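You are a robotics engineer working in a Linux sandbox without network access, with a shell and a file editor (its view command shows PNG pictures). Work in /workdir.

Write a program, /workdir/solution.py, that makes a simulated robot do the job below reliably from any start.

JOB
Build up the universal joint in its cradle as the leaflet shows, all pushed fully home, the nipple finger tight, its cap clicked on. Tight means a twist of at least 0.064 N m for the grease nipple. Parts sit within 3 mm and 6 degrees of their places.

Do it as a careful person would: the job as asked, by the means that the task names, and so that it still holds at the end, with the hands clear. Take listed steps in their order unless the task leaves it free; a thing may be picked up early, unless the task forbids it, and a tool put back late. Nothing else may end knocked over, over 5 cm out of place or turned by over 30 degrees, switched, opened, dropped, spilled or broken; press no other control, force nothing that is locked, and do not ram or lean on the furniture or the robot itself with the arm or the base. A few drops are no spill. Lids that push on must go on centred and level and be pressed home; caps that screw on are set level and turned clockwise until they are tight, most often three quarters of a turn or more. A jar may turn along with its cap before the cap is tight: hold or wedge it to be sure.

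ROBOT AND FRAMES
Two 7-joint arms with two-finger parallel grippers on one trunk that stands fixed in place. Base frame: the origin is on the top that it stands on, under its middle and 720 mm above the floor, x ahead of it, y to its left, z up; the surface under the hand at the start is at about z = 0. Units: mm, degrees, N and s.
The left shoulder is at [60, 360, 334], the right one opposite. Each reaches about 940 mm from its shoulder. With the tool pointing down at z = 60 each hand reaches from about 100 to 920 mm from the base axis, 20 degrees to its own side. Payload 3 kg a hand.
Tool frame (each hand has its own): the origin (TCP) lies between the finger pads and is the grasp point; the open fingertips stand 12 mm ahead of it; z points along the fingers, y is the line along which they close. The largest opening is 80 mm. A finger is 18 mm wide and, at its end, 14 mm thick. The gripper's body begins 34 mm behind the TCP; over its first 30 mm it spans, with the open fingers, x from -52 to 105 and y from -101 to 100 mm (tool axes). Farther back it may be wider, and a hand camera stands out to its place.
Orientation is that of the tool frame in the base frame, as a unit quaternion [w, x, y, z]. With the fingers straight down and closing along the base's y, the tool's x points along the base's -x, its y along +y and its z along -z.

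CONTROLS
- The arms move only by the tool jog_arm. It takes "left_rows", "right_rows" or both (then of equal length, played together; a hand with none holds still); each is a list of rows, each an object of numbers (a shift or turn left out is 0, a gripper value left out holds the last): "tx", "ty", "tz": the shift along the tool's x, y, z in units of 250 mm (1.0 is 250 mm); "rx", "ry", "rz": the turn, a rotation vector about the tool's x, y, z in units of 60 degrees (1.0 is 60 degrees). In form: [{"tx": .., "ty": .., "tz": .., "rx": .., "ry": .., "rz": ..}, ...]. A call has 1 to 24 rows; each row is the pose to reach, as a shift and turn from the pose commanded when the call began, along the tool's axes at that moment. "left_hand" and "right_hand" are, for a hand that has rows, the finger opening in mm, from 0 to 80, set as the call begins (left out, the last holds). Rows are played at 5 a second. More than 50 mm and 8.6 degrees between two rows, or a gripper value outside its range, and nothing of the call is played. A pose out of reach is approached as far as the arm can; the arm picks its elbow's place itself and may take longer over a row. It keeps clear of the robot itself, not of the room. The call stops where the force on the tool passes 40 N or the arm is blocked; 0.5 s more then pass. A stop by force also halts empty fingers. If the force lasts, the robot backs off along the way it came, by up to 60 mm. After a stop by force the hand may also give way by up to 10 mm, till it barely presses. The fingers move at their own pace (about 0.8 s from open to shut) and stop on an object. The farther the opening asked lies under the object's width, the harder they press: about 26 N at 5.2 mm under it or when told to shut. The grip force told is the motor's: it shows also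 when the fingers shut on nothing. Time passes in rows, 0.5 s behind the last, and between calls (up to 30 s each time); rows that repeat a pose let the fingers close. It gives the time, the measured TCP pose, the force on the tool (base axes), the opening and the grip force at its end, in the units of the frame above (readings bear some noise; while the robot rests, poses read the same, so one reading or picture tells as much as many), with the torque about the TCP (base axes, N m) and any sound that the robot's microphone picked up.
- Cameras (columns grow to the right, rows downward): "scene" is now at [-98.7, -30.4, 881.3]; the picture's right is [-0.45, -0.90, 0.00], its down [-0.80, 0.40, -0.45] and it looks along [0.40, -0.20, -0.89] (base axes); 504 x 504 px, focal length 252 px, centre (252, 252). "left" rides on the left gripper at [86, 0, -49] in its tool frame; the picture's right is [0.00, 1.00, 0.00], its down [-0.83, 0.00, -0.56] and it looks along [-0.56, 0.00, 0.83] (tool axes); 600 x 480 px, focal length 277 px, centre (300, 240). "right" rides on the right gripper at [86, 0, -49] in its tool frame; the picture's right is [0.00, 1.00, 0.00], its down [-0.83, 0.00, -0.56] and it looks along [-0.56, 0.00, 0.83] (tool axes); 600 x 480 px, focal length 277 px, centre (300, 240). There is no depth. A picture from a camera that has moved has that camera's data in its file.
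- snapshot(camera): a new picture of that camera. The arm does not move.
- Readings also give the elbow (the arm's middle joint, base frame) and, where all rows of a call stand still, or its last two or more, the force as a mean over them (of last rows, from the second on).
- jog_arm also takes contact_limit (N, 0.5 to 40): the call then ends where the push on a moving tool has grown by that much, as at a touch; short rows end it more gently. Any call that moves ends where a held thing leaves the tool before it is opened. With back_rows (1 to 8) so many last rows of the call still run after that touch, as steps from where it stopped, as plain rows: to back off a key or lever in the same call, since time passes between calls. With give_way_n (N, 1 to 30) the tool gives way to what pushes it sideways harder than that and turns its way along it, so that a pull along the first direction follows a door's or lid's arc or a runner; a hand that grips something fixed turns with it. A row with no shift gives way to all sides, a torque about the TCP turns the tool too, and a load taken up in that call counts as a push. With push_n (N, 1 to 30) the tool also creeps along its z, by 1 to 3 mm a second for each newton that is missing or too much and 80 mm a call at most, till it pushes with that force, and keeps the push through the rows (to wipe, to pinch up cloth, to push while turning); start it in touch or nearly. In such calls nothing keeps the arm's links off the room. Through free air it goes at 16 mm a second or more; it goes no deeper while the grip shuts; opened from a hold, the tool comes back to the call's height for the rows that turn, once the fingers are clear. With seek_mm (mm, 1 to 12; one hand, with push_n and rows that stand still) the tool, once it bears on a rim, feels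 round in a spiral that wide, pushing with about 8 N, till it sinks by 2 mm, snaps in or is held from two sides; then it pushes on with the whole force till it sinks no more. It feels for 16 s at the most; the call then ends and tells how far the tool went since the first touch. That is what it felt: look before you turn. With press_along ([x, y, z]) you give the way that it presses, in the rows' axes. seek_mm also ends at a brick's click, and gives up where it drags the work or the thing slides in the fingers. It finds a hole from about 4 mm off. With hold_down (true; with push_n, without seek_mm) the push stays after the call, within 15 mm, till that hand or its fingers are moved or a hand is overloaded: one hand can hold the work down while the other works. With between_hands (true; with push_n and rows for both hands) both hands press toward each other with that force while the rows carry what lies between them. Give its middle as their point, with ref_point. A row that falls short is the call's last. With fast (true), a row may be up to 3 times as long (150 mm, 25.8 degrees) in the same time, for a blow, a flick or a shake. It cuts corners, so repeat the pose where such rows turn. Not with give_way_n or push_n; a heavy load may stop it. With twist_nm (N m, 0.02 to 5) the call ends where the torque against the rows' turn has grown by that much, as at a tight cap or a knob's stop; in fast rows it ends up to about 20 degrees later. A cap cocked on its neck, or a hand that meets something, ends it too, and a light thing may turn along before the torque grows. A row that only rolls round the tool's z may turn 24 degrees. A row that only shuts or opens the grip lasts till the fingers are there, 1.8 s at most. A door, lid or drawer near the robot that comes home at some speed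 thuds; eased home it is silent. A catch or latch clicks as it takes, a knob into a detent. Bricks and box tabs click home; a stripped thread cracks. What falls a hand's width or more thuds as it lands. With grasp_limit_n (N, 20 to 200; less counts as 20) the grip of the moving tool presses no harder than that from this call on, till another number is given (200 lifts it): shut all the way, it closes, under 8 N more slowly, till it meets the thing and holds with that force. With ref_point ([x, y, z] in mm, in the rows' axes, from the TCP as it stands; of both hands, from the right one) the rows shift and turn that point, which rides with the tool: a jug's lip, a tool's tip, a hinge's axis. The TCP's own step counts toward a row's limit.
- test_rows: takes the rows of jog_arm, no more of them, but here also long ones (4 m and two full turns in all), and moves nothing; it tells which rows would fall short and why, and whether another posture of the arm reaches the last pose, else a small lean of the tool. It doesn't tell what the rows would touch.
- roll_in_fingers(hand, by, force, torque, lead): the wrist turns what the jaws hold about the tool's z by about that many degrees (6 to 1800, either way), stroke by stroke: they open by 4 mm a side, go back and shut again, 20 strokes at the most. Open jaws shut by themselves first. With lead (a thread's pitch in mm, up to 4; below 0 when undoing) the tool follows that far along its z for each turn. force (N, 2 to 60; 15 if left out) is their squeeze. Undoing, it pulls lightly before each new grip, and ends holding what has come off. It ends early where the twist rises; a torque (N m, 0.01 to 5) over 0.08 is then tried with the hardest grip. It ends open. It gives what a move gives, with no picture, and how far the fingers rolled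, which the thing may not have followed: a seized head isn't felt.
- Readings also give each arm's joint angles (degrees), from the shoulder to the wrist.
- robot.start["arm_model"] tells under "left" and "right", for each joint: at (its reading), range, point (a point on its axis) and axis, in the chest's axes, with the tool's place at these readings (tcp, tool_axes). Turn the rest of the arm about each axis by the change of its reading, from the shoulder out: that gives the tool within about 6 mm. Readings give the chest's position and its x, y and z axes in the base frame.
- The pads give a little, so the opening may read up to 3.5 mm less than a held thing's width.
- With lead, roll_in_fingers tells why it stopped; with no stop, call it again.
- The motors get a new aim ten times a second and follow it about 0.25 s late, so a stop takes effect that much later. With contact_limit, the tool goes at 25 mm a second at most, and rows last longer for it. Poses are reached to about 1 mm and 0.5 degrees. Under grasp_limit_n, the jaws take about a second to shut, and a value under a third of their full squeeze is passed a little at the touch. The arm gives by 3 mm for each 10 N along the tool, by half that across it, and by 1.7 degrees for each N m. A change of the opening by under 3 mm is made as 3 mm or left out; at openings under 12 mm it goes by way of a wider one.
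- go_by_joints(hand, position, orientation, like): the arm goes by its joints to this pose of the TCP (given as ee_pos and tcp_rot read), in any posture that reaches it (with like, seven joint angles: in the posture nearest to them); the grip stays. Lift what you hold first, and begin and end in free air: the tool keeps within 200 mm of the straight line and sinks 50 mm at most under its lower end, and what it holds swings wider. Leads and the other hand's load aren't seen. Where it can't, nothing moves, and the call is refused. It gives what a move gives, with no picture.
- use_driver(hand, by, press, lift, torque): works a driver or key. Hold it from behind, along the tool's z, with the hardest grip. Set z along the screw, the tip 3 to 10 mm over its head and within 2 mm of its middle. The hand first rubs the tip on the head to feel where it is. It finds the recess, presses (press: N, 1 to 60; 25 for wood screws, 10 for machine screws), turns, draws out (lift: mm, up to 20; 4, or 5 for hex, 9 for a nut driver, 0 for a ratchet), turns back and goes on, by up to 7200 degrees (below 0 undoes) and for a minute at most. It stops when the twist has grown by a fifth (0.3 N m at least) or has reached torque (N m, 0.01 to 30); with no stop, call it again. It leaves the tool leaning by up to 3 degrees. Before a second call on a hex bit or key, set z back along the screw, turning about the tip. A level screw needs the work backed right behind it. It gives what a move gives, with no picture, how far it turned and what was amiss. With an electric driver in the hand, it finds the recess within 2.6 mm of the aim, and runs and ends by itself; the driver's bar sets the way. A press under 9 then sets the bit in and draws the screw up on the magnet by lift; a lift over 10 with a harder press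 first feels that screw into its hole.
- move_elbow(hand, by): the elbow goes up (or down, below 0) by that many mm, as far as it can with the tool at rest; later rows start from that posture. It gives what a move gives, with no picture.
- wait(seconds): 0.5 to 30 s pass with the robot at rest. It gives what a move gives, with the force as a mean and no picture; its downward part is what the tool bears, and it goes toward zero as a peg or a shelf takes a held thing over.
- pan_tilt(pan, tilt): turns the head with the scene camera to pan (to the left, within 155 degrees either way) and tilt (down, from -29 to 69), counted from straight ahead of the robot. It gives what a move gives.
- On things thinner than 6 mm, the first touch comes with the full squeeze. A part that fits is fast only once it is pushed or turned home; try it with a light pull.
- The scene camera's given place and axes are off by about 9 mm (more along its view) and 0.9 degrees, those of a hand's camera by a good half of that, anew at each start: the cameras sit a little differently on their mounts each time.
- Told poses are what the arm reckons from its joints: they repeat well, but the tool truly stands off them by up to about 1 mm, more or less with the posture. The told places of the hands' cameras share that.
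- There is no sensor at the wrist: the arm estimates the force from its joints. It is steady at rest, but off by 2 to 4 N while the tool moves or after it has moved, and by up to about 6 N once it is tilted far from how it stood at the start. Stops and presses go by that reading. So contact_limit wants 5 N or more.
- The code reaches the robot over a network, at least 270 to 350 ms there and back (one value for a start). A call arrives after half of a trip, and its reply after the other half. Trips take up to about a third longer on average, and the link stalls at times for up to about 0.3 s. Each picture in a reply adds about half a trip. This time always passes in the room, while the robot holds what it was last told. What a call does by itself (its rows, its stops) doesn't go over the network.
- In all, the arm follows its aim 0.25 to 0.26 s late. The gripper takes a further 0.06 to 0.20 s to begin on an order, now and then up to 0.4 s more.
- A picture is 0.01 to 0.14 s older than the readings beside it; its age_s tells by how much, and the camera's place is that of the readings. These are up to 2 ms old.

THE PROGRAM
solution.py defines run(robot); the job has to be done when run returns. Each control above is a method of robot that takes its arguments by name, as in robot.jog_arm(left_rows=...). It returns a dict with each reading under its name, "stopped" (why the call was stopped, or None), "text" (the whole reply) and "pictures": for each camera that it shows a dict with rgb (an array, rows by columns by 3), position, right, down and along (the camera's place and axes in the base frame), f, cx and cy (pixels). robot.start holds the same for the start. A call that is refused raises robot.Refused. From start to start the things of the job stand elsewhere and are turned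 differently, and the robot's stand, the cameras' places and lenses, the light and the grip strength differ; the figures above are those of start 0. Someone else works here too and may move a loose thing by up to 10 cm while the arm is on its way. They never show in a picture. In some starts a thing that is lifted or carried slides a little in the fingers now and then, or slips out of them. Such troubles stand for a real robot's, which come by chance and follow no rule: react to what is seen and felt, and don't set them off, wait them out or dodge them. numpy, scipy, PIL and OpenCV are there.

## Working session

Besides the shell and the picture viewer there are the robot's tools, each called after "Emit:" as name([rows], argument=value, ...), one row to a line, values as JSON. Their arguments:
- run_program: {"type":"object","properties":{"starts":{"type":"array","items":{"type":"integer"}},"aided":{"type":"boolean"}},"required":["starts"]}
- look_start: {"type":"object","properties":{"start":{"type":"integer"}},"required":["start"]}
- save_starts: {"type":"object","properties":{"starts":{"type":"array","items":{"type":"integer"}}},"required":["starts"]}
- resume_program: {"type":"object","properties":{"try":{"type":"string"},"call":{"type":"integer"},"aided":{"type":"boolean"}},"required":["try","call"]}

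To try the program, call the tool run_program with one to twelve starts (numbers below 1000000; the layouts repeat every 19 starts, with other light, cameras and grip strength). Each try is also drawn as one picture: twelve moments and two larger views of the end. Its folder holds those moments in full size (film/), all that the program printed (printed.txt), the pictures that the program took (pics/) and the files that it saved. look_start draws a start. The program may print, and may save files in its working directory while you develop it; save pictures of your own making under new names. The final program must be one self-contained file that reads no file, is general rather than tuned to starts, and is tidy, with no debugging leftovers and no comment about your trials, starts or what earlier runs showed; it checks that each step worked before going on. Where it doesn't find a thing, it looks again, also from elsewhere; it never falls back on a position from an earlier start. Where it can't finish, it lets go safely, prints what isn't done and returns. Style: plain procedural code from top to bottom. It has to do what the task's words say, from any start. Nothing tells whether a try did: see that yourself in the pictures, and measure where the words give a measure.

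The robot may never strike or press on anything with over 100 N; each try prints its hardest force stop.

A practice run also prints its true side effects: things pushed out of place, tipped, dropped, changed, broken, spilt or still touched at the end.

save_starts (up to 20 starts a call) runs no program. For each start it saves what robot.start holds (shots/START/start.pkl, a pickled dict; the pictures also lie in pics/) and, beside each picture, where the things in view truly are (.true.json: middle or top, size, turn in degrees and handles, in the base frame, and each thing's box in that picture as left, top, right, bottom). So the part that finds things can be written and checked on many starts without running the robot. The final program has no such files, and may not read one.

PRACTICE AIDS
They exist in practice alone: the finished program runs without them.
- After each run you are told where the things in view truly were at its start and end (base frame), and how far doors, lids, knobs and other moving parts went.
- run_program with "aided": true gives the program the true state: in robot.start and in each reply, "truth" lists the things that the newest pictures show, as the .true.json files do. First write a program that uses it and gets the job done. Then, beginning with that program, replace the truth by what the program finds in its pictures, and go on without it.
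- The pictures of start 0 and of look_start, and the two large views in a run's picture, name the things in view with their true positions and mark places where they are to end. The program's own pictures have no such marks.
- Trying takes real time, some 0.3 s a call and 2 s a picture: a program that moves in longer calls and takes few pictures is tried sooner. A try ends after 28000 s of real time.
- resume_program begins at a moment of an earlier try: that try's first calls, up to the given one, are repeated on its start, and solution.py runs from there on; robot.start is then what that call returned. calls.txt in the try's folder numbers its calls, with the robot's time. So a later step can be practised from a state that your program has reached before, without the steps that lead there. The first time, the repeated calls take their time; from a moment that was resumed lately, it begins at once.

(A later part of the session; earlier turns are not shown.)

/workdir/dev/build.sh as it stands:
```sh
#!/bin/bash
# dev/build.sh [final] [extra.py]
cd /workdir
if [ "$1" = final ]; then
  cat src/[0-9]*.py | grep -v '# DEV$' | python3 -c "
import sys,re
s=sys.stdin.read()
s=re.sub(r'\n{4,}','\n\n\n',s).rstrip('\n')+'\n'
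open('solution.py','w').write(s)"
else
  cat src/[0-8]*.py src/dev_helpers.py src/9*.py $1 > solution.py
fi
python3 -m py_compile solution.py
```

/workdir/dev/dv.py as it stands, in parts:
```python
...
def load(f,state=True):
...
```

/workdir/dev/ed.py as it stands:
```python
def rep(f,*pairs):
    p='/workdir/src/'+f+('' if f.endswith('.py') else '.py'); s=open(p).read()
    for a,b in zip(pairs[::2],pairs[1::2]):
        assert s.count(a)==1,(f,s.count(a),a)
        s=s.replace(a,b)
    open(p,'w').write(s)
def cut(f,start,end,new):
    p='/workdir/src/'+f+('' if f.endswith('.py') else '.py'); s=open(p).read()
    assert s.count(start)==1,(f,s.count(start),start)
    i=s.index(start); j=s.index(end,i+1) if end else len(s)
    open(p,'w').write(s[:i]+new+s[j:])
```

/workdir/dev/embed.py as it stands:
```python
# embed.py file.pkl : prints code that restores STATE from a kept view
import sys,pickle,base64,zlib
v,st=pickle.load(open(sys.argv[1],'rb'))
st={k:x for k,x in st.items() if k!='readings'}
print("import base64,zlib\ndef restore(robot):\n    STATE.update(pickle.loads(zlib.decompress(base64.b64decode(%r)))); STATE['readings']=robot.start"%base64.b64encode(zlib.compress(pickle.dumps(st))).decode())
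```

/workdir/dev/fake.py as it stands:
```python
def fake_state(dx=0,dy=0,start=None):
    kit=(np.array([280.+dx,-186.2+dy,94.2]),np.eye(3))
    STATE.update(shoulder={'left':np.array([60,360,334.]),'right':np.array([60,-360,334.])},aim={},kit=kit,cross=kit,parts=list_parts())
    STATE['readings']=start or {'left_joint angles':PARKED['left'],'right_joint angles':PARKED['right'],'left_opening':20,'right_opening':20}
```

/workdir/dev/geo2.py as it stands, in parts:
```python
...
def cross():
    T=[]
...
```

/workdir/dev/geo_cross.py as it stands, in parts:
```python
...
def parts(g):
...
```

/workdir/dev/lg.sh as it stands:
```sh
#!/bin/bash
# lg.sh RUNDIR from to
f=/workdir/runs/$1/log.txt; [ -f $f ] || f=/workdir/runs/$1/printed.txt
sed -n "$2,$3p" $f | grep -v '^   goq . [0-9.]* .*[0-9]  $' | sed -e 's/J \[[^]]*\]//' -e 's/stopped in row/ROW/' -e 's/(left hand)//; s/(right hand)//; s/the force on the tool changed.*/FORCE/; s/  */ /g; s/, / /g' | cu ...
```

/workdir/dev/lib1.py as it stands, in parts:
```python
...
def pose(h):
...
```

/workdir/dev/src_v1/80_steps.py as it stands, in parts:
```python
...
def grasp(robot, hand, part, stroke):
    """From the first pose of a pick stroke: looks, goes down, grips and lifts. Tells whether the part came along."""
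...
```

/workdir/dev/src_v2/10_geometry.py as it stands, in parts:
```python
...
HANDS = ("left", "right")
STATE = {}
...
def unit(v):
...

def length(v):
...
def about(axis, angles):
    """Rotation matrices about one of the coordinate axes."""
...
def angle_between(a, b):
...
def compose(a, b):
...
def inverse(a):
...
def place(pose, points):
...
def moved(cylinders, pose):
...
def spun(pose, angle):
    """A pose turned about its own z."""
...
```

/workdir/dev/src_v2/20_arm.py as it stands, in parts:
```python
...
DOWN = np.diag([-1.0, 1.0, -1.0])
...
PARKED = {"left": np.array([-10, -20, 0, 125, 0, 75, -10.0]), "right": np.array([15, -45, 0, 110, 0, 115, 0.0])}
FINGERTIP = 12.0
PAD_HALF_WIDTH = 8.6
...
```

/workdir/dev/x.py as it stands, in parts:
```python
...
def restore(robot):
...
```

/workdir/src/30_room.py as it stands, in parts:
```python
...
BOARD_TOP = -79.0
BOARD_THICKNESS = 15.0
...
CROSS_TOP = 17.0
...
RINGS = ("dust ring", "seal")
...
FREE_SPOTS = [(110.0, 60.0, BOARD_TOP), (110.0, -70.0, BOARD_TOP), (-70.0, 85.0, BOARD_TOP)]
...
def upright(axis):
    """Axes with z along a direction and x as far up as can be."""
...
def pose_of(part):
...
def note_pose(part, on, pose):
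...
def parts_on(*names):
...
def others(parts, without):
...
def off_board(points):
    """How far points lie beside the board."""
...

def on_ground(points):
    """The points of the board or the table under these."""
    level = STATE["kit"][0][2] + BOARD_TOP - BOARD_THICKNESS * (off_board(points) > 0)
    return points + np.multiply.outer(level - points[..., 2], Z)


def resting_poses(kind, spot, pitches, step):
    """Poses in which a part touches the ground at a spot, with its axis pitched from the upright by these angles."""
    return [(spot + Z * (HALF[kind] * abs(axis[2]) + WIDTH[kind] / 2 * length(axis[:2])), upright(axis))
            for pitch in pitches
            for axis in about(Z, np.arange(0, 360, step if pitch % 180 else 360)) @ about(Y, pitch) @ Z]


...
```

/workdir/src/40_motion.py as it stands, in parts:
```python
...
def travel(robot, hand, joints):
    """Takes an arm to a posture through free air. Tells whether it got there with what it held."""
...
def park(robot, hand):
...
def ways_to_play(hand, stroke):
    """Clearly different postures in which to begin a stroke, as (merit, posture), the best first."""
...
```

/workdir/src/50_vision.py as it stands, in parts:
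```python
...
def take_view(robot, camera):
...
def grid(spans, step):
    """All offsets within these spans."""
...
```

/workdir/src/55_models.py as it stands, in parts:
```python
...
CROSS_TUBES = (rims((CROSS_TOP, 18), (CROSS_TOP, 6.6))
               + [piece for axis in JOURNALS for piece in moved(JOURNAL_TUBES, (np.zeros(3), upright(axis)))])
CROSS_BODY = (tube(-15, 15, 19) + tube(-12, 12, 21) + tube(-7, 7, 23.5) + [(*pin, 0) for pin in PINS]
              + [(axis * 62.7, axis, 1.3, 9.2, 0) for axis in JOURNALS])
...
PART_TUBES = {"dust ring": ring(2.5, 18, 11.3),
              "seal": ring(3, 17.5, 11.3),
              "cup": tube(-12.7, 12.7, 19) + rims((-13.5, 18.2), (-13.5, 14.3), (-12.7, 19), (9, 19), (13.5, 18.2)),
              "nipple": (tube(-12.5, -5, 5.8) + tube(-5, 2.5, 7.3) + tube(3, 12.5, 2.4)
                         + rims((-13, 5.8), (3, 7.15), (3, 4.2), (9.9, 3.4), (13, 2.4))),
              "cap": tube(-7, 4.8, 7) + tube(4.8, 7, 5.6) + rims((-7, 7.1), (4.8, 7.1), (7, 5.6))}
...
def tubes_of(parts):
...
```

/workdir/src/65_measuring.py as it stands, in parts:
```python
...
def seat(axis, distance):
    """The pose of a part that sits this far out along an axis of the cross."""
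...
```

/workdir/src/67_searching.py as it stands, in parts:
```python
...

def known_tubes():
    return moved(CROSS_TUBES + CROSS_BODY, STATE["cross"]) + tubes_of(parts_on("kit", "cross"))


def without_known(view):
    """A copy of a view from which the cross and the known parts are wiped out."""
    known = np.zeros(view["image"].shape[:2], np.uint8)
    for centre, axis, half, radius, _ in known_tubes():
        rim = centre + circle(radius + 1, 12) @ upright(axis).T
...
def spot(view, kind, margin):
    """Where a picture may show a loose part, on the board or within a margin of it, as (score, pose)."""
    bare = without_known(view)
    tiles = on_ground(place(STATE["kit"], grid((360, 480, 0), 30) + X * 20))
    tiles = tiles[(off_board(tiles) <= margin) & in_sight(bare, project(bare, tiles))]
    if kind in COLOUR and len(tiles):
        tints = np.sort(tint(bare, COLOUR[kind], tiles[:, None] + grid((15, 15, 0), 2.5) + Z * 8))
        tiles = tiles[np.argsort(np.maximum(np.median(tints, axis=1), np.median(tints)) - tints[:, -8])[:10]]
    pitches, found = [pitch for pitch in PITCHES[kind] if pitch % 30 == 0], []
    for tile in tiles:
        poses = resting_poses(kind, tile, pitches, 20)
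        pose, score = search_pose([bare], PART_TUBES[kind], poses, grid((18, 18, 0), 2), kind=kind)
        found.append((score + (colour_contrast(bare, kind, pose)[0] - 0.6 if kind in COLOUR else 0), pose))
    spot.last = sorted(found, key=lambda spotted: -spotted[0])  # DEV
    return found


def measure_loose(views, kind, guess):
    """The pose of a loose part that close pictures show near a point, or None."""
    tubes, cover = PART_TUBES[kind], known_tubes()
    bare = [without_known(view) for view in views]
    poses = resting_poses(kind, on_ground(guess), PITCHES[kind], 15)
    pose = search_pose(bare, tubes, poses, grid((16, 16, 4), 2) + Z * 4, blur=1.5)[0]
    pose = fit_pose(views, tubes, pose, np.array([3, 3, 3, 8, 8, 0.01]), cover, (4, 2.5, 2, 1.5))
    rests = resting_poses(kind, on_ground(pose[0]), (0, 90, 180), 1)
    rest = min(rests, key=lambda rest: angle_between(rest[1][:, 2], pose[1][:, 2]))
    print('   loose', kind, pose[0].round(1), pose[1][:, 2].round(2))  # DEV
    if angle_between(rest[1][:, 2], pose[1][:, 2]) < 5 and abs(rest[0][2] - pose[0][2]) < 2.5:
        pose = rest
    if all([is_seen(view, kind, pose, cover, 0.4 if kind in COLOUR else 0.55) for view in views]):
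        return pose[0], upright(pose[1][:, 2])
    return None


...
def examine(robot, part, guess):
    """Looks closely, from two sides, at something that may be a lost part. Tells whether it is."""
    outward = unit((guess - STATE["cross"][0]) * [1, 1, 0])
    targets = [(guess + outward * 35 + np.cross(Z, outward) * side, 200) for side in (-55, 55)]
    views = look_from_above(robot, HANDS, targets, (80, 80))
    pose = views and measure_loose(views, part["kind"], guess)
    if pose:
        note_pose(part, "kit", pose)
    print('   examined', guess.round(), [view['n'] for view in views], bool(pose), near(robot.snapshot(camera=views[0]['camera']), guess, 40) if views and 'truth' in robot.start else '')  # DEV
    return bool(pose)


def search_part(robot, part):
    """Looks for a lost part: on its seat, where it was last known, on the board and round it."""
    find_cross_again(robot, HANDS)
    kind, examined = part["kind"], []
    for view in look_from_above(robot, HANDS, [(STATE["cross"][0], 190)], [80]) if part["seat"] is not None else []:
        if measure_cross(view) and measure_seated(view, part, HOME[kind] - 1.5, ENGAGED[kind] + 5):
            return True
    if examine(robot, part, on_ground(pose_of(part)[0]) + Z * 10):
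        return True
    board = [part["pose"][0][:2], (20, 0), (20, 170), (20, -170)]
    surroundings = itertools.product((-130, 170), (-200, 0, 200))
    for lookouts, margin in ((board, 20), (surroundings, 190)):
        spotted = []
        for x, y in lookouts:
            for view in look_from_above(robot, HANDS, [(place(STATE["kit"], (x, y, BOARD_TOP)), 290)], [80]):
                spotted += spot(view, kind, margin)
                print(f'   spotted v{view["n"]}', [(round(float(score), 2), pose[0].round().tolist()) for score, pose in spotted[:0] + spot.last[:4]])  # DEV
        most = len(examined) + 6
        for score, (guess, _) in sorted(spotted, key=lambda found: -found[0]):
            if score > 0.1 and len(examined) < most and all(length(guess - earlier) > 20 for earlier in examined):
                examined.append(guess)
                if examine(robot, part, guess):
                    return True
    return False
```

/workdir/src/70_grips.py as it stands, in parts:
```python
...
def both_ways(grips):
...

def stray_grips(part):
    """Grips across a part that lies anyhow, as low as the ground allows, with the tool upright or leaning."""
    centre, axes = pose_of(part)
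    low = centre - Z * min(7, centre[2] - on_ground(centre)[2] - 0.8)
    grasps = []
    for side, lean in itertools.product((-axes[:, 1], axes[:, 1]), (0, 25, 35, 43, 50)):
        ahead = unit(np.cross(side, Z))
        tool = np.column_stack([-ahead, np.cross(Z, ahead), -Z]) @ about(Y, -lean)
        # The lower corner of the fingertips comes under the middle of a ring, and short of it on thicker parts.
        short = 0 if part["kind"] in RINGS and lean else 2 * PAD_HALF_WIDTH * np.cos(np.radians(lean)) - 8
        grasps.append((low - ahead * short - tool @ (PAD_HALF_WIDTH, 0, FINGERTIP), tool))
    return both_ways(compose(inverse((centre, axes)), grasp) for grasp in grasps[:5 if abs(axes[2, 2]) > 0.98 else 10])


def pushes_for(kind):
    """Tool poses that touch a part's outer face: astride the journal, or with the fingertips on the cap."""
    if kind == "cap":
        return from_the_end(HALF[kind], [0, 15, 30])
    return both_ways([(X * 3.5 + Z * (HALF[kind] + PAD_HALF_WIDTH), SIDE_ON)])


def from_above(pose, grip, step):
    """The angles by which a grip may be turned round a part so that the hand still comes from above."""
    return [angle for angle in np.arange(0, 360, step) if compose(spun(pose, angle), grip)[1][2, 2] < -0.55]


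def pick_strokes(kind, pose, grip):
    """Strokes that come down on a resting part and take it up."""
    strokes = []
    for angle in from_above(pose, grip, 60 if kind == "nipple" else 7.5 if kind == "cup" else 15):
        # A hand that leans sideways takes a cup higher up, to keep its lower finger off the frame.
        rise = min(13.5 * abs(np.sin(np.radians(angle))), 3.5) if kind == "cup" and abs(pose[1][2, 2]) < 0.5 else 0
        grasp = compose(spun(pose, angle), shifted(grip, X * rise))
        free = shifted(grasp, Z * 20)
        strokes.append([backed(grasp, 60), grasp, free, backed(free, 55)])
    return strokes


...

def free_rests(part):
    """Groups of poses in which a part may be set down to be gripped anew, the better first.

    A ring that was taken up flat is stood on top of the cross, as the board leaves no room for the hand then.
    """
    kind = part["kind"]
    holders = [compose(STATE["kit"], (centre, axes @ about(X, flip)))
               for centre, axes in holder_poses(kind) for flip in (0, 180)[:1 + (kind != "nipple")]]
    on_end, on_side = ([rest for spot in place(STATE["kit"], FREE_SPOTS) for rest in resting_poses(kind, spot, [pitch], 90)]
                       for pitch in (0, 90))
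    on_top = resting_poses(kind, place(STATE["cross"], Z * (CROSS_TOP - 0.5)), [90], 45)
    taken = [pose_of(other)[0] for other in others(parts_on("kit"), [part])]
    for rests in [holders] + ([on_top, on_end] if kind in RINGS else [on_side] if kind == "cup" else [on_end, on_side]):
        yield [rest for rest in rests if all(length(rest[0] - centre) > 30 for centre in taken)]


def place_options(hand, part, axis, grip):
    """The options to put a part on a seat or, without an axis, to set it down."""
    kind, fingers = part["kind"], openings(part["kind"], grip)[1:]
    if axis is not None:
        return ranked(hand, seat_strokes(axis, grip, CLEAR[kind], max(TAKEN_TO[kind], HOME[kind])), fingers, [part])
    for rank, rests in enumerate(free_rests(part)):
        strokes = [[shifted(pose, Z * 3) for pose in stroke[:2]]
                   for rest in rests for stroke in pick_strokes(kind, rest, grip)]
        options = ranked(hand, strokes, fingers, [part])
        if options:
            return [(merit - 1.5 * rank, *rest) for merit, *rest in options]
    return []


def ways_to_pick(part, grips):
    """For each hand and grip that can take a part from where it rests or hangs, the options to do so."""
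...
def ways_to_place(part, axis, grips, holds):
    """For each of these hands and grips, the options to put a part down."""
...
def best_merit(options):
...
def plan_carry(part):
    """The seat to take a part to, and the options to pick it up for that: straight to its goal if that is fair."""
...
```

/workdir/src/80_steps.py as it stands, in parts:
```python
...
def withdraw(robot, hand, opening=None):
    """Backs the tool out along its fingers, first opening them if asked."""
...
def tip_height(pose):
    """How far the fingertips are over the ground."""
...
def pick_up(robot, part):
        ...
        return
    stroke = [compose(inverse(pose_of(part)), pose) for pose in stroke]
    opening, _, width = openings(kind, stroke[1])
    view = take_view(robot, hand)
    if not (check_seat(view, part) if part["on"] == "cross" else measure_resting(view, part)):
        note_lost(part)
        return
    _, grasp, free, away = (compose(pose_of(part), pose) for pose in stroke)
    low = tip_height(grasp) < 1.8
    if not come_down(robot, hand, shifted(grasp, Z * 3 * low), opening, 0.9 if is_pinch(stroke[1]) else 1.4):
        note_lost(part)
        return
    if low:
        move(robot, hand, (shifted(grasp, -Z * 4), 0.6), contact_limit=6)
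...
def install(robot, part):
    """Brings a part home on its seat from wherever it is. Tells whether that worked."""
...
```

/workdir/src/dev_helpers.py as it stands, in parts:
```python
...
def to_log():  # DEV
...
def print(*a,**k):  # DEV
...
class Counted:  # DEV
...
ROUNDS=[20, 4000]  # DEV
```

```bash
cd /workdir; dev/lg.sh $(ls runs | tail -1) 1 120 170
```

```text
STEP seal [0. 1. 0.] [0. 1. 0.] kit 239.8 calls 0
 plan None 135 -1.04
 begin left merit -1.11 at [ 396.1 -110.7 30.7] z [-0.54 -0.54 -0.64] x [-0.45 -0.45 0.77]
 resting v1 seal [ 392.94 -113.04 18.48] [-0.56 0.22 -0.1 ] [-0. 0. 1.] support 0.70 contrast 0.97
 jog l 249.0 [394.8 -110.4 33.5] e [-0.7 0.0 -0.1 0.2] F [1.7 -0.3 -1.1] op 47.9 0.1 
 jog l 252.2 [395.3 -110.5 30.0] e [-0.2 -0.1 3.4 0.2] F [1.7 -0.4 -1.1] op 47.9 0.1 ROW 12 : FORCE
 jog l 254.1 [395.2 -110.6 30.1] e [-0.1 -0.1 0.1 0.2] F [1.9 0.0 -1.3] op 24.8 2.2 
 jog l 256.3 [425.1 -81.0 85.8] e [-0.2 -0.4 -0.1 0.3] F [1.4 0.6 -1.0] op 24.8 2.9 
STEP seal [0. 1. 0.] None left 256.3 calls 7
 begin left merit -0.89 at [ 281.4 -175.2 134. ] z [-0.2 -0.64 -0.74] x [-0.17 0.77 -0.62]
 jog l 265.9 [281.3 -175.1 145.0] e [-0.1 0.1 -0.0 0.2] F [-0.5 -0.6 -1.9] op 24.8 2.6 
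 jog l 271.6 [281.3 -175.4 131.0] e [-0.1 -0.2 -0.0 0.2] F [0.8 -1.2 -1.4] op 24.8 2.8 
 jog l 274.4 [292.6 -136.6 175.3] e [-0.5 0.1 -0.2 0.1] F [0.9 -1.3 -2.0] op 44.6 0.1 
STEP seal [0. 1. 0.] None kit 274.4 calls 14
 plan [0. 1. 0.] 34 1.35
 begin left merit 1.35 at [ 259. -186.9 134.8] z [-0. 0. -1.] x [1. 0. 0.]
 resting v2 seal [ 281.45 -185.01 127.83] [0.89 1.92 0.01] [ 0.02 1. -0. ] support 0.38 contrast 0.45
STEP seal [0. 1. 0.] None None 279.4 calls 18
 begin left merit 0.96 at [ 251.8 -121.3 297.4] z [ 0.28 -0.48 -0.83] x [ 0.41 -0.72 0.56]
 kit [ 281.67 -185.63 94.62] [-0. -0.01 -0.12] [0.8]
 begin left merit 0.88 at [ 288.8 -174.7 129.2] z [ 0.48 -0.28 -0.83] x [ 0.72 -0.41 0.56]
 jog l 296.7 [288.7 -175.1 128.9] e [-0.1 -0.4 -0.3 0.3] F [-0.6 0.1 -0.9] op 79.9 0.1 
 jog l 299.4 [228.0 -83.0 128.9] e [-0.9 -0.6 -0.3 0.3] F [-0.2 -0.9 -0.6] op 79.9 0.0 
 loose seal [ 277.4 -180. 33.3] [-0.48 -0.84 0.26]
 support 0.00 contrast -0.18
 support 0.00 contrast -0.22
 examined [ 281. -186. 26.] [4 5] False [('joint board' [300.0 -186.0 50.0] -90.0 0)]
 begin left merit 0.91 at [ 224.3 -143.9 209.2] z [ 0.48 -0.28 -0.83] x [ 0.72 -0.41 0.56]
 jog l 315.8 [224.1 -143.7 209.7] e [-0.2 0.2 0.5 0.4] F [-0.8 -0.2 -0.8] op 79.9 0.2 
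 spotted v6 [(0.6 [290.0 -170.0 33.0]) (0.14 [320.0 90.0 17.0]) (0.09 [374.0 -44.0 32.0]) (0.09 [366.0 90.0 17.0])]
 begin left merit 0.91 at [ 273.2 -120.7 209.2] z [ 0.28 -0.48 -0.83] x [ 0.41 -0.72 0.56]
 jog l 325.9 [272.8 -120.9 209.3] e [-0.4 -0.2 0.1 0.2] F [0.4 -1.3 -0.5] op 79.9 0.1 
 spotted v7 [(0.39 [288.0 -174.0 33.0]) (0.38 [288.0 -174.0 33.0]) (0.26 [288.0 -174.0 33.0]) (0.25 [286.0 -170.0 32.0])]
 begin left merit 0.95 at [259.9 -72.8 209.2] z [ 0.28 0.48 -0.83] x [0.41 0.72 0.56]
 jog l 338.3 [259.8 -73.0 209.6] e [-0.1 -0.2 0.4 0.2] F [-0.6 0.0 1.5] op 79.9 0.1 
 spotted v8 [(0.1 [374.0 -40.0 32.0]) (0.07 [374.0 38.0 32.0]) (-0.05 [256.0 40.0 32.0]) (-0.06 [318.0 38.0 33.0])]
 begin right merit 0.98 at [ 368.2 -353.3 212.6] z [-0.56 0. -0.83] x [-0.83 0. 0.56]
 jog r 356.6 [368.1 -353.2 212.5] e [-0.1 0.1 -0.1 0.2] F [0.5 -0.8 -0.6] op 79.9 0.0 
 spotted v9 [(0.71 [254.0 -98.0 33.0]) (0.71 [254.0 -98.0 33.0]) (0.1 [233.0 -420.0 33.0]) (0.07 [210.0 -61.0 33.0])]
 begin right merit 0.97 at [346. -15.6 140.1] z [-0.48 -0.28 -0.83] x [-0.72 -0.41 0.56]
 jog r 369.5 [345.9 -15.5 139.9] e [-0.1 0.1 -0.2 0.3] F [1.1 -1.0 -0.6] op 79.9 0.1 
 jog r 372.3 [241.3 -48.7 140.5] e [0.4 -0.7 0.4 0.3] F [-0.4 0.8 -0.1] op 79.9 0.0 
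 loose seal [243.8 -97.8 33.6] [-0.94 0.23 0.24]
 support 0.59 contrast 0.00
 support 0.27 contrast 0.00
 examined [254. -98. 33.] [10 11] False []
 begin right merit 0.97 at [ 404.5 -131.4 140.1] z [-0.48 -0.28 -0.83] x [-0.72 -0.41 0.56]
 jog r 389.8 [404.3 -131.5 140.6] e [-0.2 -0.1 0.5 0.3] F [-0.2 0.9 -0.8] op 79.9 0.1 
 jog r 393.3 [306.5 -80.9 140.2] e [-0.2 0.2 0.1 0.3] F [1.7 0.6 -0.8] op 79.9 0.1 
 loose seal [ 306.6 -153.2 33. ] [-0.68 -0.7 0.21]
 support 0.50 contrast 0.00
 support 0.40 contrast 0.00
 examined [ 290. -170. 33.] [12 13] False [('joint board' [300.0 -186.0 50.0] -90.0 0)]
 begin right merit 0.94 at [494.1 -69.9 139.3] z [-0.48 0.28 -0.83] x [-0.72 0.41 0.56]
 jog r 411.5 [494.1 -69.8 139.8] e [0.0 0.1 0.5 0.2] F [0.3 0.2 -0.5] op 79.9 0.0 
 jog r 414.2 [402.1 -9.7 139.1] e [-0.1 -0.2 -0.2 0.2] F [0.2 1.3 0.0] op 79.9 0.0 
 loose seal [387.8 -34.3 34. ] [-0.95 0. 0.3 ]
 support 0.70 contrast -0.04
 support 0.38 contrast 0.02
 examined [376. -42. 32.] [14 15] False []
 begin right merit 0.93 at [432.5 90.2 124.3] z [-0.48 0.28 -0.83] x [-0.72 0.41 0.56]
 jog r 430.8 [432.6 90.5 124.3] e [0.1 0.3 0.0 0.1] F [-0.2 0.8 -0.7] op 79.9 0.0 
 jog r 433.6 [323.4 105.3 124.3] e [-0.2 -0.3 0.0 0.1] F [0.8 0.4 -1.0] op 79.9 0.1 
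 loose seal [307.1 76.2 20.1] [-0. -0.97 0.25]
 support 0.73 contrast 0.00
 support 0.83 contrast 0.04
 examined [320. 90. 17.] [16 17] False []
 begin right merit 0.83 at [ 275.8 -383. 182.3] z [-0.79 0. -0.62] x [-0.62 0. 0.79]
 jog r 451.5 [275.8 -383.4 182.7] e [0.0 -0.4 0.4 0.3] F [-1.1 1.1 -1.1] op 79.9 0.1 
 spotted v18 [(-0.01 [215.0 -355.0 33.0]) (-0.02 [117.0 -473.0 17.0]) (-0.02 [297.0 -358.0 33.0]) (-0.02 [60.0 -81.0 17.0])]
 begin right merit 0.98 at [ 183.1 -126.2 212.6] z [-0.28 -0.48 -0.83] x [-0.41 -0.72 0.56]
 jog r 464.3 [183.2 -126.2 213.0] e [0.1 0.0 0.4 0.1] F [-0.1 1.0 0.1] op 79.9 0.0 
 spotted v19 [(0.64 [348.0 -176.0 27.0]) (0.55 [350.0 -174.0 27.0]) (0.37 [306.0 -46.0 32.0]) (0.32 [364.0 -46.0 32.0])]
 begin right merit 0.97 at [208.8 50.2 212.6] z [-0.48 -0.28 -0.83] x [-0.72 -0.41 0.56]
 jog r 475.7 [208.5 50.2 212.2] e [-0.3 0.0 -0.4 0.2] F [0.2 1.0 0.1] op 79.9 0.1 
 spotted v20 [(0.52 [390.0 152.0 18.0]) (0.51 [360.0 40.0 32.0]) (0.43 [360.0 40.0 32.0]) (0.25 [304.0 40.0 32.0])]
 begin right merit 0.98 at [ 518.2 -383.6 212.6] z [-0.56 0. -0.83] x [-0.83 0. 0.56]
 jog r 488.9 [518.4 -383.4 212.8] e [0.2 0.2 0.2 0.0] F [0.4 0.8 -0.6] op 79.9 0.0 
 spotted v21 [(0.6 [241.0 -340.0 32.0]) (0.52 [241.0 -412.0 32.0]) (0.52 [241.0 -412.0 32.0]) (0.07 [319.0 -418.0 27.0])]
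 begin right merit 0.97 at [ 518.6 -183.6 212.6] z [-0.56 0. -0.83] x [-0.83 0. 0.56]
 jog r 499.8 [518.2 -184.1 212.7] e [-0.4 -0.5 0.1 0.0] F [0.6 0.2 -0.6] op 79.9 0.1 
 spotted v22 [(0.29 [280.0 -48.0 32.0]) (0.14 [319.0 -326.0 33.0]) (0.09 [282.0 28.0 32.0]) (0.09 [252.0 96.0 17.0])]
 begin right merit 0.94 at [519. 16.4 212.6] z [-0.56 0. -0.83] x [-0.83 0. 0.56]
 jog r 510.7 [519.3 16.7 213.0] e [0.3 0.3 0.4 0.2] F [-0.5 1.2 -0.6] op 79.9 0.1 
 spotted v23 [(0.72 [352.0 158.0 18.0]) (0.63 [350.0 160.0 18.0]) (0.46 [280.0 -36.0 32.0]) (0.35 [280.0 40.0 32.0])]
 begin right merit 0.92 at [466.2 154.3 125.1] z [-0.48 0.28 -0.83] x [-0.72 0.41 0.56]
 jog r 520.0 [466.2 154.2 125.1] e [-0.0 -0.1 -0.0 0.3] F [-0.1 0.4 0.4] op 79.9 0.1 
 jog r 522.7 [358.6 176.3 125.3] e [0.1 -0.2 0.2 0.3] F [1.2 1.8 -0.4] op 79.9 0.0 
 loose seal [350.4 164. 25.8] [0.85 0.08 0.51]
```

```bash
cd /workdir; python3 dev/show.py 031:19 3 400 2-7 zoom bare
```

```text
(no output)
```

View /workdir/m1.png

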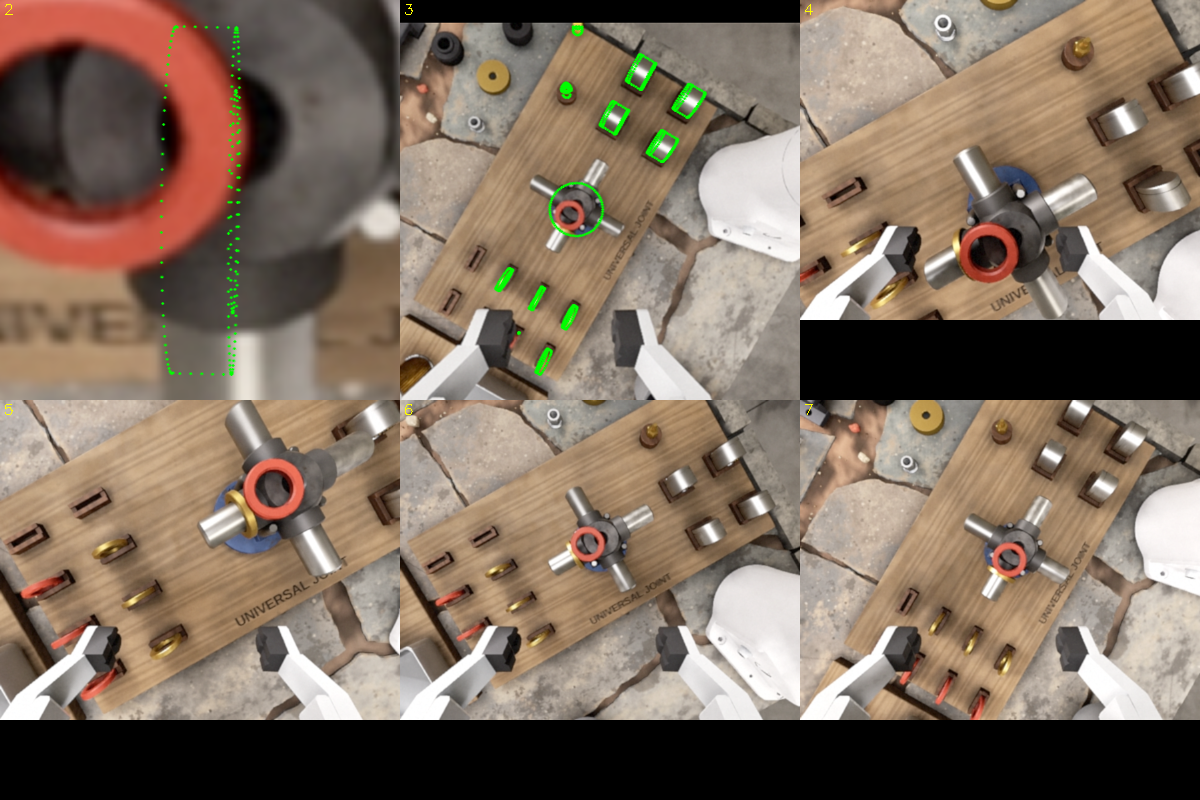

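```bash
cd /workdir; python3 - <<'EOF'
exec(open('/workdir/dev/ed.py').read())
cut('30_room','def on_ground(points):','def resting_poses','''def over_cross(points):
    return length((points - STATE["cross"][0])[..., :2]) < 35


def on_ground(points):
    """The points under these on the board, on the table or on top of the cross."""
    level = np.where(over_cross(points), CROSS_TOP, BOARD_TOP - BOARD_THICKNESS * (off_board(points) > 0))
    return points + np.multiply.outer(STATE["kit"][0][2] + level - points[..., 2], Z)


''')
cut('70_grips','def free_rests(part):','def place_options','''def free_rests(part):
    """Groups of poses in which a part may be set down to be gripped anew, the better first.

    A ring that lies on top of the cross leaves room for the steep grip that it takes to stand it in a holder.
    """
    kind = part["kind"]
    groups = [[compose(STATE["kit"], (centre, axes @ about(X, flip)))
               for centre, axes in holder_poses(kind) for flip in (0, 180)[:1 + (kind != "nipple")]]]
    spots = on_ground(place(STATE["kit"], [(0, 0, 0)] if kind in RINGS else FREE_SPOTS))
    for pitch in (0, 180) if kind in RINGS else (90,) if kind == "cup" else (0, 90):
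        groups.append([rest for spot in spots for rest in resting_poses(kind, spot, [pitch], 90)])
    taken = [pose_of(other)[0] for other in others(parts_on("kit"), [part])]
    return [[rest for rest in rests if all(length(rest[0] - centre) > 30 for centre in taken)] for rests in groups]


''')
cut('70_grips','def stray_grips(part):','def pushes_for','''def stray_grips(part):
    """Grips across a part that lies anyhow, as low as the ground allows, with the tool upright or leaning."""
    centre, axes = pose_of(part)
    raised = over_cross(centre)
    low = centre - Z * min(7, centre[2] - on_ground(centre)[2] - (1.5 if raised else 0.8))
    leans = (0, 25, 35, 43, 50) + (65, 75) * bool(raised)
    grasps = []
    for side, lean in itertools.product((-axes[:, 1], axes[:, 1])[:1 if abs(axes[2, 2]) > 0.98 else 2], leans):
        ahead = unit(np.cross(side, Z))
        tool = np.column_stack([-ahead, np.cross(Z, ahead), -Z]) @ about(Y, -lean)
        # The lower corner of the fingertips comes under the middle of a ring, and short of it on thicker parts.
        short = 2 * PAD_HALF_WIDTH * np.cos(np.radians(lean)) - 8
        if part["kind"] in RINGS and lean:
            short = min(short, 0)
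        grasps.append((low - ahead * short - tool @ (PAD_HALF_WIDTH, 0, FINGERTIP), tool))
    return both_ways(compose(inverse((centre, axes)), grasp) for grasp in grasps)


''')
rep('80_steps','''    low = tip_height(grasp) < 1.8
''','''    low = tip_height(grasp) < 1.8 and not over_cross(grasp[0])
''')
rep('67_searching','''def known_tubes():
    return moved(CROSS_TUBES + CROSS_BODY, STATE["cross"]) + tubes_of(parts_on("kit", "cross"))


def without_known(view):
    """A copy of a view from which the cross and the known parts are wiped out."""
    known = np.zeros(view["image"].shape[:2], np.uint8)
    for centre, axis, half, radius, _ in known_tubes():''','''def known_tubes():
    return moved(CROSS_TUBES + CROSS_BODY, STATE["cross"]) + tubes_of(parts_on("kit", "cross"))


def without_known(view, tubes):
    """A copy of a view from which these tubes are wiped out."""
    known = np.zeros(view["image"].shape[:2], np.uint8)
    for centre, axis, half, radius, _ in tubes:''',
'''    bare = without_known(view)
''','''    bare = without_known(view, known_tubes())
''',
'''    tiles = tiles[(off_board(tiles) <= margin) & in_sight''','''    tiles = tiles[(off_board(tiles) <= margin) & ~over_cross(tiles) & in_sight''',
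'''    tubes, cover = PART_TUBES[kind], known_tubes()
    bare = [without_known(view) for view in views]
''','''    tubes, cover = PART_TUBES[kind], [] if over_cross(guess) else known_tubes()
    bare = [without_known(view, cover) for view in views]
''',
'''grid((16, 16, 4), 2) + Z * 4, blur=1.5)[0]''','''grid((16, 16, 4), 2) + Z * 4, blur=1.5, kind=kind)[0]''',
'''    outward = unit((guess - STATE["cross"][0]) * [1, 1, 0])
''','''    if over_cross(guess) and part["kind"] in ("cup", "cap"):
        return False  # They do not stay up there, and the hub and the nipple look much like them.
    outward = unit((guess - STATE["cross"][0]) * [1, 1, 0] + X)
''',
'''        spotted = []
''','''        spotted = [(0.5, seat(Z, CROSS_TOP))]
''')
EOF
cat > /tmp/t.py <<'EOF'
exec(open('/workdir/dev/dv.py').read())
v5=load('/workdir/runs/031_start19/v005.pkl'); v4=load('/workdir/runs/031_start19/v004.pkl')
t=time.time(); print(measure_loose([v4,v5],'seal',seat(Z,27)[0]),time.time()-t)
t=time.time(); print(measure_loose([v4,v5],'dust ring',seat(Z,27)[0]),time.time()-t)
t=time.time(); print(measure_loose([v4,v5],'nipple',seat(Z,27)[0]),time.time()-t)
part=STATE['parts'][4]
for h in HANDS: STATE['readings'][h+'_joint angles']=PARKED[h].tolist()
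note_pose(part,'kit',resting_poses('seal',seat(Z,17)[0],[0],90)[0])
axis,options=plan_carry(part); print(axis,len(options),best_merit(options))
for o in sorted(options,key=lambda o:-o[0])[:5]: print(o[0],o[1],o[2][1][0],o[2][1][1][:,2],o[2][1][1][:,0])
grips=stray_grips(part);picking=ways_to_pick(part,grips); print({k:(len(v),round(v[0][0],2)) for k,v in picking.items()})
print({k:(len(v),round(best_merit(v),2)) for k,v in ways_to_place(part,None,grips,picking).items()})
EOF
cd /tmp; python3 /tmp/t.py
```

```text
   loose seal [ 282.6 -171.4  113.3] [0.01 0.   1.  ]
      support 0.56 contrast 0.95
      support 0.54 contrast 0.98
(array([ 282.64, -171.36,  114.62]), array([[1., 0., 0.],
       [0., 1., 0.],
       [0., 0., 1.]])) 10.3131685256958
   loose dust ring [ 282.6 -171.3  113.9] [-0.05 -0.05  1.  ]
      support 0.65 contrast -0.05
      support 0.57 contrast -0.11
None 10.483115196228027
   loose nipple [ 281.  -171.7  119.2] [-0.86 -0.51 -0.02]
      support 0.35 contrast -0.02
      support 0.42 contrast 0.00
None 6.064563512802124
None 180 -0.4288839108581088
-0.4288839108581088 left [ 280.89 -185.62  125.12] [-0.  0. -1.] [ 0.5  -0.87  0.  ]
-0.42899012367693545 left [ 281.03 -185.56  125.12] [-0.  0. -1.] [ 0.26 -0.97  0.  ]
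-0.42911324100062603 left [ 281.34 -186.72  125.12] [ 0.  0. -1.] [ 0.26 -0.97  0.  ]
-0.42921875810820476 left [ 281.49 -186.66  125.12] [ 0.  0. -1.] [ 0.5  -0.87  0.  ]
-0.4375047045715093 left [ 281.71 -185.84  125.12] [-0.  0. -1.] [ 0.87  0.5  -0.  ]
{('left', 0): (10, np.float64(0.98)), ('left', 1): (10, np.float64(0.98)), ('left', 2): (10, np.float64(0.8)), ('left', 3): (10, np.float64(0.8)), ('left', 4): (10, np.float64(0.72)), ('left', 5): (10, np.float64(0.72)), ('left', 6): (10, np.float64(0.64)), ('left', 7): (10, np.float64(0.64)), ('left', 8): (10, np.float64(0.59)), ('left', 9): (10, np.float64(0.59)), ('right', 2): (10, np.float64(0.65)), ('right', 3): (10, np.float64(0.65)), ('right', 4): (10, np.float64(0.74)), ('right', 5): (10, np.float64(0.75)), ('right', 6): (10, np.float64(0.7)), ('right', 7): (10, np.float64(0.7)), ('right', 8): (10, np.float64(0.65)), ('right', 9): (10, np.float64(0.65))}
{('left', 0): (10, np.float64(-0.52)), ('left', 1): (10, np.float64(-0.52)), ('left', 2): (10, np.float64(-0.7)), ('left', 3): (10, np.float64(-0.7)), ('left', 4): (10, np.float64(-0.78)), ('left', 5): (10, np.float64(-0.78)), ('left', 6): (10, np.float64(-0.86)), ('left', 7): (10, np.float64(-0.86)), ('left', 8): (10, np.float64(-0.91)), ('left', 9): (10, np.float64(-0.91)), ('right', 2): (10, np.float64(-0.85)), ('right', 3): (10, np.float64(-0.85)), ('right', 4): (10, np.float64(-0.77)), ('right', 5): (10, np.float64(-0.76)), ('right', 6): (10, np.float64(-0.8)), ('right', 7): (10, np.float64(-0.8)), ('right', 8): (10, np.float64(-0.85)), ('right', 9): (10, np.float64(-0.85))}
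```

```bash
cd /workdir; python3 - <<'EOF'
exec(open('/workdir/dev/ed.py').read())
rep('70_grips','''def from_above(pose, grip, step):
    """The angles by which a grip may be turned round a part so that the hand still comes from above."""
    return [angle for angle in np.arange(0, 360, step) if compose(spun(pose, angle), grip)[1][2, 2] < -0.55]
''','''def from_above(pose, grip, step, lean=56.6):
    """The angles by which a grip may be turned round a part so that the hand leans no more than this."""
    return [angle for angle in np.arange(0, 360, step)
            if angle_between(compose(spun(pose, angle), grip)[1][:, 2], -Z) < lean]
''','''    strokes = []
    for angle in from_above(pose, grip, 60 if kind == "nipple" else 7.5 if kind == "cup" else 15):
''','''    strokes, step = [], 60 if kind == "nipple" else 7.5 if kind == "cup" else 15
    for angle in from_above(pose, grip, step, 80 if over_cross(pose[0]) else 56.6):
''')
EOF
cd /tmp; sed -i '/^t=time/d' /tmp/t.py; python3 /tmp/t.py | tail -8 | sed 's/np.float64//g'
```

```text
None 260 0.6404168703422782
0.6404168703422782 right [ 284.44 -180.51  125.99] [-0.45 -0.78 -0.42] [-0.21 -0.37  0.91]
0.6393410498290051 right [ 285.79 -181.54  125.99] [-0.64 -0.64 -0.42] [-0.3  -0.3   0.91]
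0.6322581459611529 right [ 277.93 -180.51  125.99] [ 0.45 -0.78 -0.42] [ 0.21 -0.37  0.91]
0.6320670546379314 right [ 286.82 -182.89  125.99] [-0.78 -0.45 -0.42] [-0.37 -0.21  0.91]
0.5897963197481539 right [ 284.44 -180.51  125.99] [-0.45 -0.78 -0.42] [-0.21 -0.37  0.91]
{('left', 0): (10, (0.98)), ('left', 1): (10, (0.98)), ('left', 2): (10, (0.8)), ('left', 3): (10, (0.8)), ('left', 4): (10, (0.72)), ('left', 5): (10, (0.72)), ('left', 6): (10, (0.64)), ('left', 7): (10, (0.64)), ('left', 8): (10, (0.59)), ('left', 9): (10, (0.59)), ('left', 10): (10, (0.47)), ('left', 11): (10, (0.47)), ('left', 12): (10, (0.28)), ('left', 13): (10, (0.28)), ('right', 2): (10, (0.65)), ('right', 3): (10, (0.65)), ('right', 4): (10, (0.74)), ('right', 5): (10, (0.75)), ('right', 6): (10, (0.7)), ('right', 7): (10, (0.7)), ('right', 8): (10, (0.65)), ('right', 9): (10, (0.65)), ('right', 10): (10, (0.54)), ('right', 11): (10, (0.53)), ('right', 12): (10, (0.36)), ('right', 13): (10, (0.36))}
{('left', 0): (10, (-0.52)), ('left', 1): (10, (-0.52)), ('left', 2): (10, (-0.7)), ('left', 3): (10, (-0.7)), ('left', 4): (10, (-0.78)), ('left', 5): (10, (-0.78)), ('left', 6): (10, (-0.86)), ('left', 7): (10, (-0.86)), ('left', 8): (10, (-0.91)), ('left', 9): (10, (-0.91)), ('left', 10): (3, (0.77)), ('left', 11): (3, (0.77)), ('left', 12): (6, (0.83)), ('left', 13): (6, (0.83)), ('right', 2): (10, (-0.85)), ('right', 3): (10, (-0.85)), ('right', 4): (10, (-0.77)), ('right', 5): (10, (-0.76)), ('right', 6): (10, (-0.8)), ('right', 7): (10, (-0.8)), ('right', 8): (10, (-0.85)), ('right', 9): (10, (-0.85)), ('right', 10): (3, (0.74)), ('right', 11): (3, (0.74)), ('right', 12): (6, (0.83)), ('right', 13): (6, (0.83))}
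```

```bash
cd /workdir; python3 dev/embed.py runs/026_start19/v025.pkl > dev/x.py; cat >> dev/x.py <<'EOF'

def run(robot):
    robot = Counted(robot); restore(robot); to_log(); ROUNDS[0] = 8
    part = STATE["parts"][4]
    STATE["aim"] = {}
    withdraw(robot, "left")
    left = (np.array([480, 60, 330.0]), about(Z, 180) @ DOWN)
    travel(robot, "left", ways_to_play("left", [left, left])[0][1])
    for sight, dist in ((Y, 330), (unit([-0.6, 0.8, 0.35]), 300)):
        best = None
        for roll in range(0, 360, 30):
            cam = spun((place(left, (30, 0, -50)) - sight * dist, upright(sight)), roll)
            tool = compose(cam, inverse(STATE["mount"]["right"]))
            w = ways_to_play("right", [tool, tool])
            if w and (best is None or w[0][0] > best[0]): best = w[0]
        if best and travel(robot, "right", best[1]): take_view(robot, "right")
    park(robot, "right")
    print('TEST', install(robot, part))
EOF
dev/build.sh dev/x.py && echo ok
```

```text
ok
```

Emit:
resume_program(try="026_start19", call=119, aided=true)

```text
start 19: the program ran to its end; ended at 425 s after 76 calls; force stops 0; side effects: uj seal3 is still touched; picture: runs/032_start19/film.png
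truly, at the start (base frame, mm): dust ring middle [205.0, -37.0, 33.0], turned -90.0 degrees; rubber seal middle [205.0, 43.0, 33.0], turned -90.0 degrees; needle cup middle [215.0, -335.0, 34.0], turned -90.0 degrees; rubber seal middle [263.0, 43.0, 33.0], turned -90.0 degrees; needle cup middle [215.0, -415.0, 34.0], turned -90.0 degrees; dust ring middle [321.0, -37.0, 33.0], turned -90.0 degrees; rubber seal middle [321.0, 43.0, 33.0], turned -90.0 degrees; needle cup middle [300.0, -335.0, 34.0], turned -90.0 degrees; dust ring middle [379.0, -37.0, 33.0], turned -90.0 degrees; needle cup middle [300.0, -415.0, 34.0], turned -90.0 degrees; grease nipple middle [385.0, -336.0, 33.0], turned -90.0 degrees; dust cap middle [422.0, -434.0, 22.0], turned 57.0 degrees; leaflet middle [773.0, 29.0, 133.0], turned -94.0 degrees; lorry joint cross middle [280.0, -186.0, 94.0], turned -90.0 degrees; pebble middle [605.0, 34.0, 4.0], turned -71.0 degrees; pebble middle [600.0, -27.0, 5.0], turned 53.0 degrees
truly, at the end (base frame, mm): dust ring middle [205.0, -37.0, 33.0], turned -90.0 degrees; rubber seal middle [205.0, 43.0, 33.0], turned -90.0 degrees; needle cup middle [215.0, -335.0, 34.0], turned -90.0 degrees; dust ring middle [263.0, -37.0, 33.0], turned -90.0 degrees; rubber seal middle [263.0, 43.0, 33.0], turned -90.0 degrees; needle cup middle [215.0, -415.0, 34.0], turned -90.0 degrees; dust ring middle [321.0, -37.0, 33.0], turned -90.0 degrees; rubber seal middle [321.0, 43.0, 33.0], turned -90.0 degrees; needle cup middle [300.0, -335.0, 34.0], turned -90.0 degrees; dust ring middle [280.0, -153.0, 94.0], turned 0.0 degrees; rubber seal middle [281.0, -116.0, 151.0], turned 179.0 degrees; needle cup middle [300.0, -415.0, 34.0], turned -90.0 degrees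; grease nipple middle [385.0, -336.0, 33.0], turned -90.0 degrees; dust cap middle [422.0, -434.0, 22.0], turned 57.0 degrees; lorry joint cross middle [280.0, -186.0, 94.0], turned -90.0 degrees; joint board middle [300.0, -186.0, 50.0], turned -90.0 degrees
TEST False
```

```bash
cd /workdir; dev/lg.sh $(ls runs | tail -1) 1 100 170
```

```text
 jog l 241.8 [452.5 -54.2 118.8] e [0.1 0.0 -0.1 0.2] F [0.5 0.3 -1.8] op 79.9 0.1 
STEP seal [0. 1. 0.] [0. 1. 0.] kit 260.9 calls 10
 plan None 115 -0.46
 begin left merit -0.46 at [ 394.1 -113.3 28.4] z [ 0. 0. -1.] x [ 1. -0. -0.]
 resting v3 seal [ 395.03 -112.98 18.44] [ 1.53 0.28 -0.15] [-0.01 -0. 1. ] support 0.70 contrast 0.96
 jog l 270.4 [395.8 -112.6 31.8] e [0.3 0.4 0.6 0.4] F [0.7 0.1 0.7] op 47.9 0.0 
 jog l 273.5 [396.0 -112.9 27.7] e [0.5 0.1 3.5 0.4] F [0.0 0.8 0.8] op 47.9 0.0 ROW 11 : FORCE
 jog l 275.3 [395.9 -113.0 27.9] e [-0.1 -0.1 0.2 0.5] F [-0.3 0.1 0.3] op 24.8 2.6 
 jog l 277.5 [393.7 -112.8 103.2] e [-0.9 0.3 -0.0 0.4] F [0.7 0.2 -0.1] op 24.8 2.3 
STEP seal [0. 1. 0.] None left 277.5 calls 17
 begin left merit -0.53 at [ 281.7 -187. 127.1] z [-0. -0.01 -1. ] x [ 0.87 -0.5 0. ]
 jog l 283.9 [282.1 -186.7 138.8] e [0.4 0.3 0.7 0.1] F [-0.1 0.4 -0.5] op 24.8 2.5 
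 jog l 289.5 [282.0 -186.7 124.8] e [0.3 0.3 0.7 0.1] F [0.1 0.0 -0.9] op 24.8 2.6 
 jog l 292.4 [281.7 -186.0 184.0] e [-0.0 0.7 -0.1 0.1] F [-0.2 -0.1 -0.5] op 44.6 0.0 
STEP seal [0. 1. 0.] None kit 292.4 calls 23
 plan None 260 0.64
 begin left merit 0.52 at [ 287.1 -184.9 126. ] z [-0.88 -0.23 -0.42] x [ 0.41 0.11 -0.91]
 resting v4 seal [ 280.12 -186.07 114.51] [-0.7 0.5 -0.08] [ 0. -0. 1.] support 0.55 contrast 0.38
STEP seal [0. 1. 0.] None None 302.5 calls 27
 begin left merit 0.96 at [ 251.8 -121.3 297.4] z [ 0.28 -0.48 -0.83] x [ 0.41 -0.72 0.56]
 kit [ 281.55 -185.45 94.56] [-0. -0.01 -0.1 ] [0.81]
 begin left merit 0.92 at [ 309.2 -163.7 225.1] z [ 0.28 -0.48 -0.83] x [ 0.41 -0.72 0.56]
 jog l 321.1 [309.4 -163.5 225.4] e [0.2 0.2 0.3 0.1] F [0.5 0.7 -0.5] op 79.9 0.0 
 jog l 323.8 [267.1 -61.6 225.2] e [0.1 0.4 0.1 0.2] F [0.7 0.0 -0.5] op 79.9 0.0 
 loose seal [ 280.5 -185.2 113.2] [ 0.08 -0.01 1. ]
 support 0.83 contrast 0.96
 support 0.84 contrast 0.97
 examined [ 282. -185. 122.] [6 7] True [('rubber seal' [279.0 -186.0 114.0] 12.0 0) ('lorry joint cross' [280.0 -186.0 94.0] -90.0 0)]
STEP seal [0. 1. 0.] None kit 323.8 calls 38
 plan None 260 0.64
 begin right merit 0.63 at [ 277.3 -179.6 125.9] z [ 0.45 -0.78 -0.42] x [ 0.21 -0.37 0.91]
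 resting v8 seal [ 279.77 -185.39 114.33] [-0.74 -0.18 -0.22] [ 0.01 -0.02 1. ] support 0.74 contrast 0.95
 jog r 364.9 [276.4 -180.5 125.8] e [-0.2 -0.5 -0.0 0.3] F [-1.2 1.4 0.7] op 47.9 0.2 
 jog r 366.7 [276.5 -180.3 125.9] e [-0.1 -0.3 0.1 0.3] F [-1.1 1.4 0.8] op 24.8 2.7 
 jog r 368.8 [251.4 -137.5 170.3] e [-0.5 0.1 0.3 0.1] F [-1.2 2.0 2.0] op 24.8 3.5 
STEP seal [0. 1. 0.] None right 368.8 calls 49
 begin right merit 0.73 at [392.4 41.7 42.1] z [-0.42 0.24 -0.88] x [ 0.91 0.11 -0.4 ]
 jog r 379.0 [392.3 42.0 53.1] e [-0.1 0.3 -0.0 0.3] F [0.2 1.0 0.6] op 24.8 2.4 
 jog r 384.6 [392.9 41.7 41.9] e [0.5 -0.0 2.8 0.4] F [-2.6 -0.5 8.4] op 24.8 2.2 
 jog r 388.0 [417.5 27.9 91.7] e [0.1 0.3 -0.1 0.2] F [0.7 0.6 0.6] op 44.6 0.0 
STEP seal [0. 1. 0.] None kit 388.0 calls 56
 plan [0. 1. 0.] 24 1.26
 begin left merit 1.26 at [380.9 21.8 40.1] z [ 0. -0. -1.] x [ 0. 1. -0.]
 resting v9 seal [380.05 42.92 33.11] [-0.91 -0.45 0.04] [ 1. -0.01 -0.02] support 0.96 contrast 0.79
 jog l 403.6 [379.8 20.9 39.8] e [-0.2 -0.4 -0.3 0.0] F [0.3 0.2 0.0] op 18.8 0.1 
 jog l 405.4 [379.7 20.9 39.7] e [-0.3 -0.4 -0.4 0.0] F [0.2 0.1 -0.2] op 5.6 37.3 
 jog l 407.5 [380.6 21.0 115.0] e [-0.8 -0.3 -0.1 0.1] F [-1.1 0.4 -1.6] op 5.6 36.9 
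STEP seal [0. 1. 0.] [0. 1. 0.] left 407.5 calls 66
 begin left merit 0.98 at [ 302.6 -115. 100.4] z [ 0. -0. -1.] x [-1. -0. -0.]
 held v10 seal 1 [-0.56 -0. -0.49] 0.86 [0.27 0.11]
 cross v10 [ 280.3 -186.52 93.9 ] [-0.04 -0.01 0.11] 0.68
 jog l 416.8 [301.5 -116.1 100.3] e [-0.1 -0.6 0.3 0.4] F [-0.1 1.2 0.3] op 5.6 36.8 
 cross v11 [ 280.43 -186.52 93.92] [-0.06 0.02 0.04] 0.66
 held v11 seal 1 [-0.06 -0. -0.06] 0.86 [0.29 0.14]
 jog l 418.9 [301.5 -119.5 99.8] e [-0.3 -0.5 -0.1 0.3] F [0.1 1.0 -0.3] op 5.6 37.1 
 jog l 421.4 [301.7 -122.1 100.0] e [-0.1 7.4 0.1 0.4] F [-2.4 4.0 3.2] op 5.6 36.9 ROW 8 : FORCE
 taken to 64.47 
 jog l 422.6 [302.5 -116.3 98.7] e [0.7 -0.8 -1.2 0.5] F [1.1 0.5 0.4] op 5.6 37.3 
 jog l 424.4 [301.9 -115.9 158.5] e [0.1 -0.5 -1.4 0.4] F [-1.2 0.5 -1.1] op 5.6 36.8 
TEST False
```

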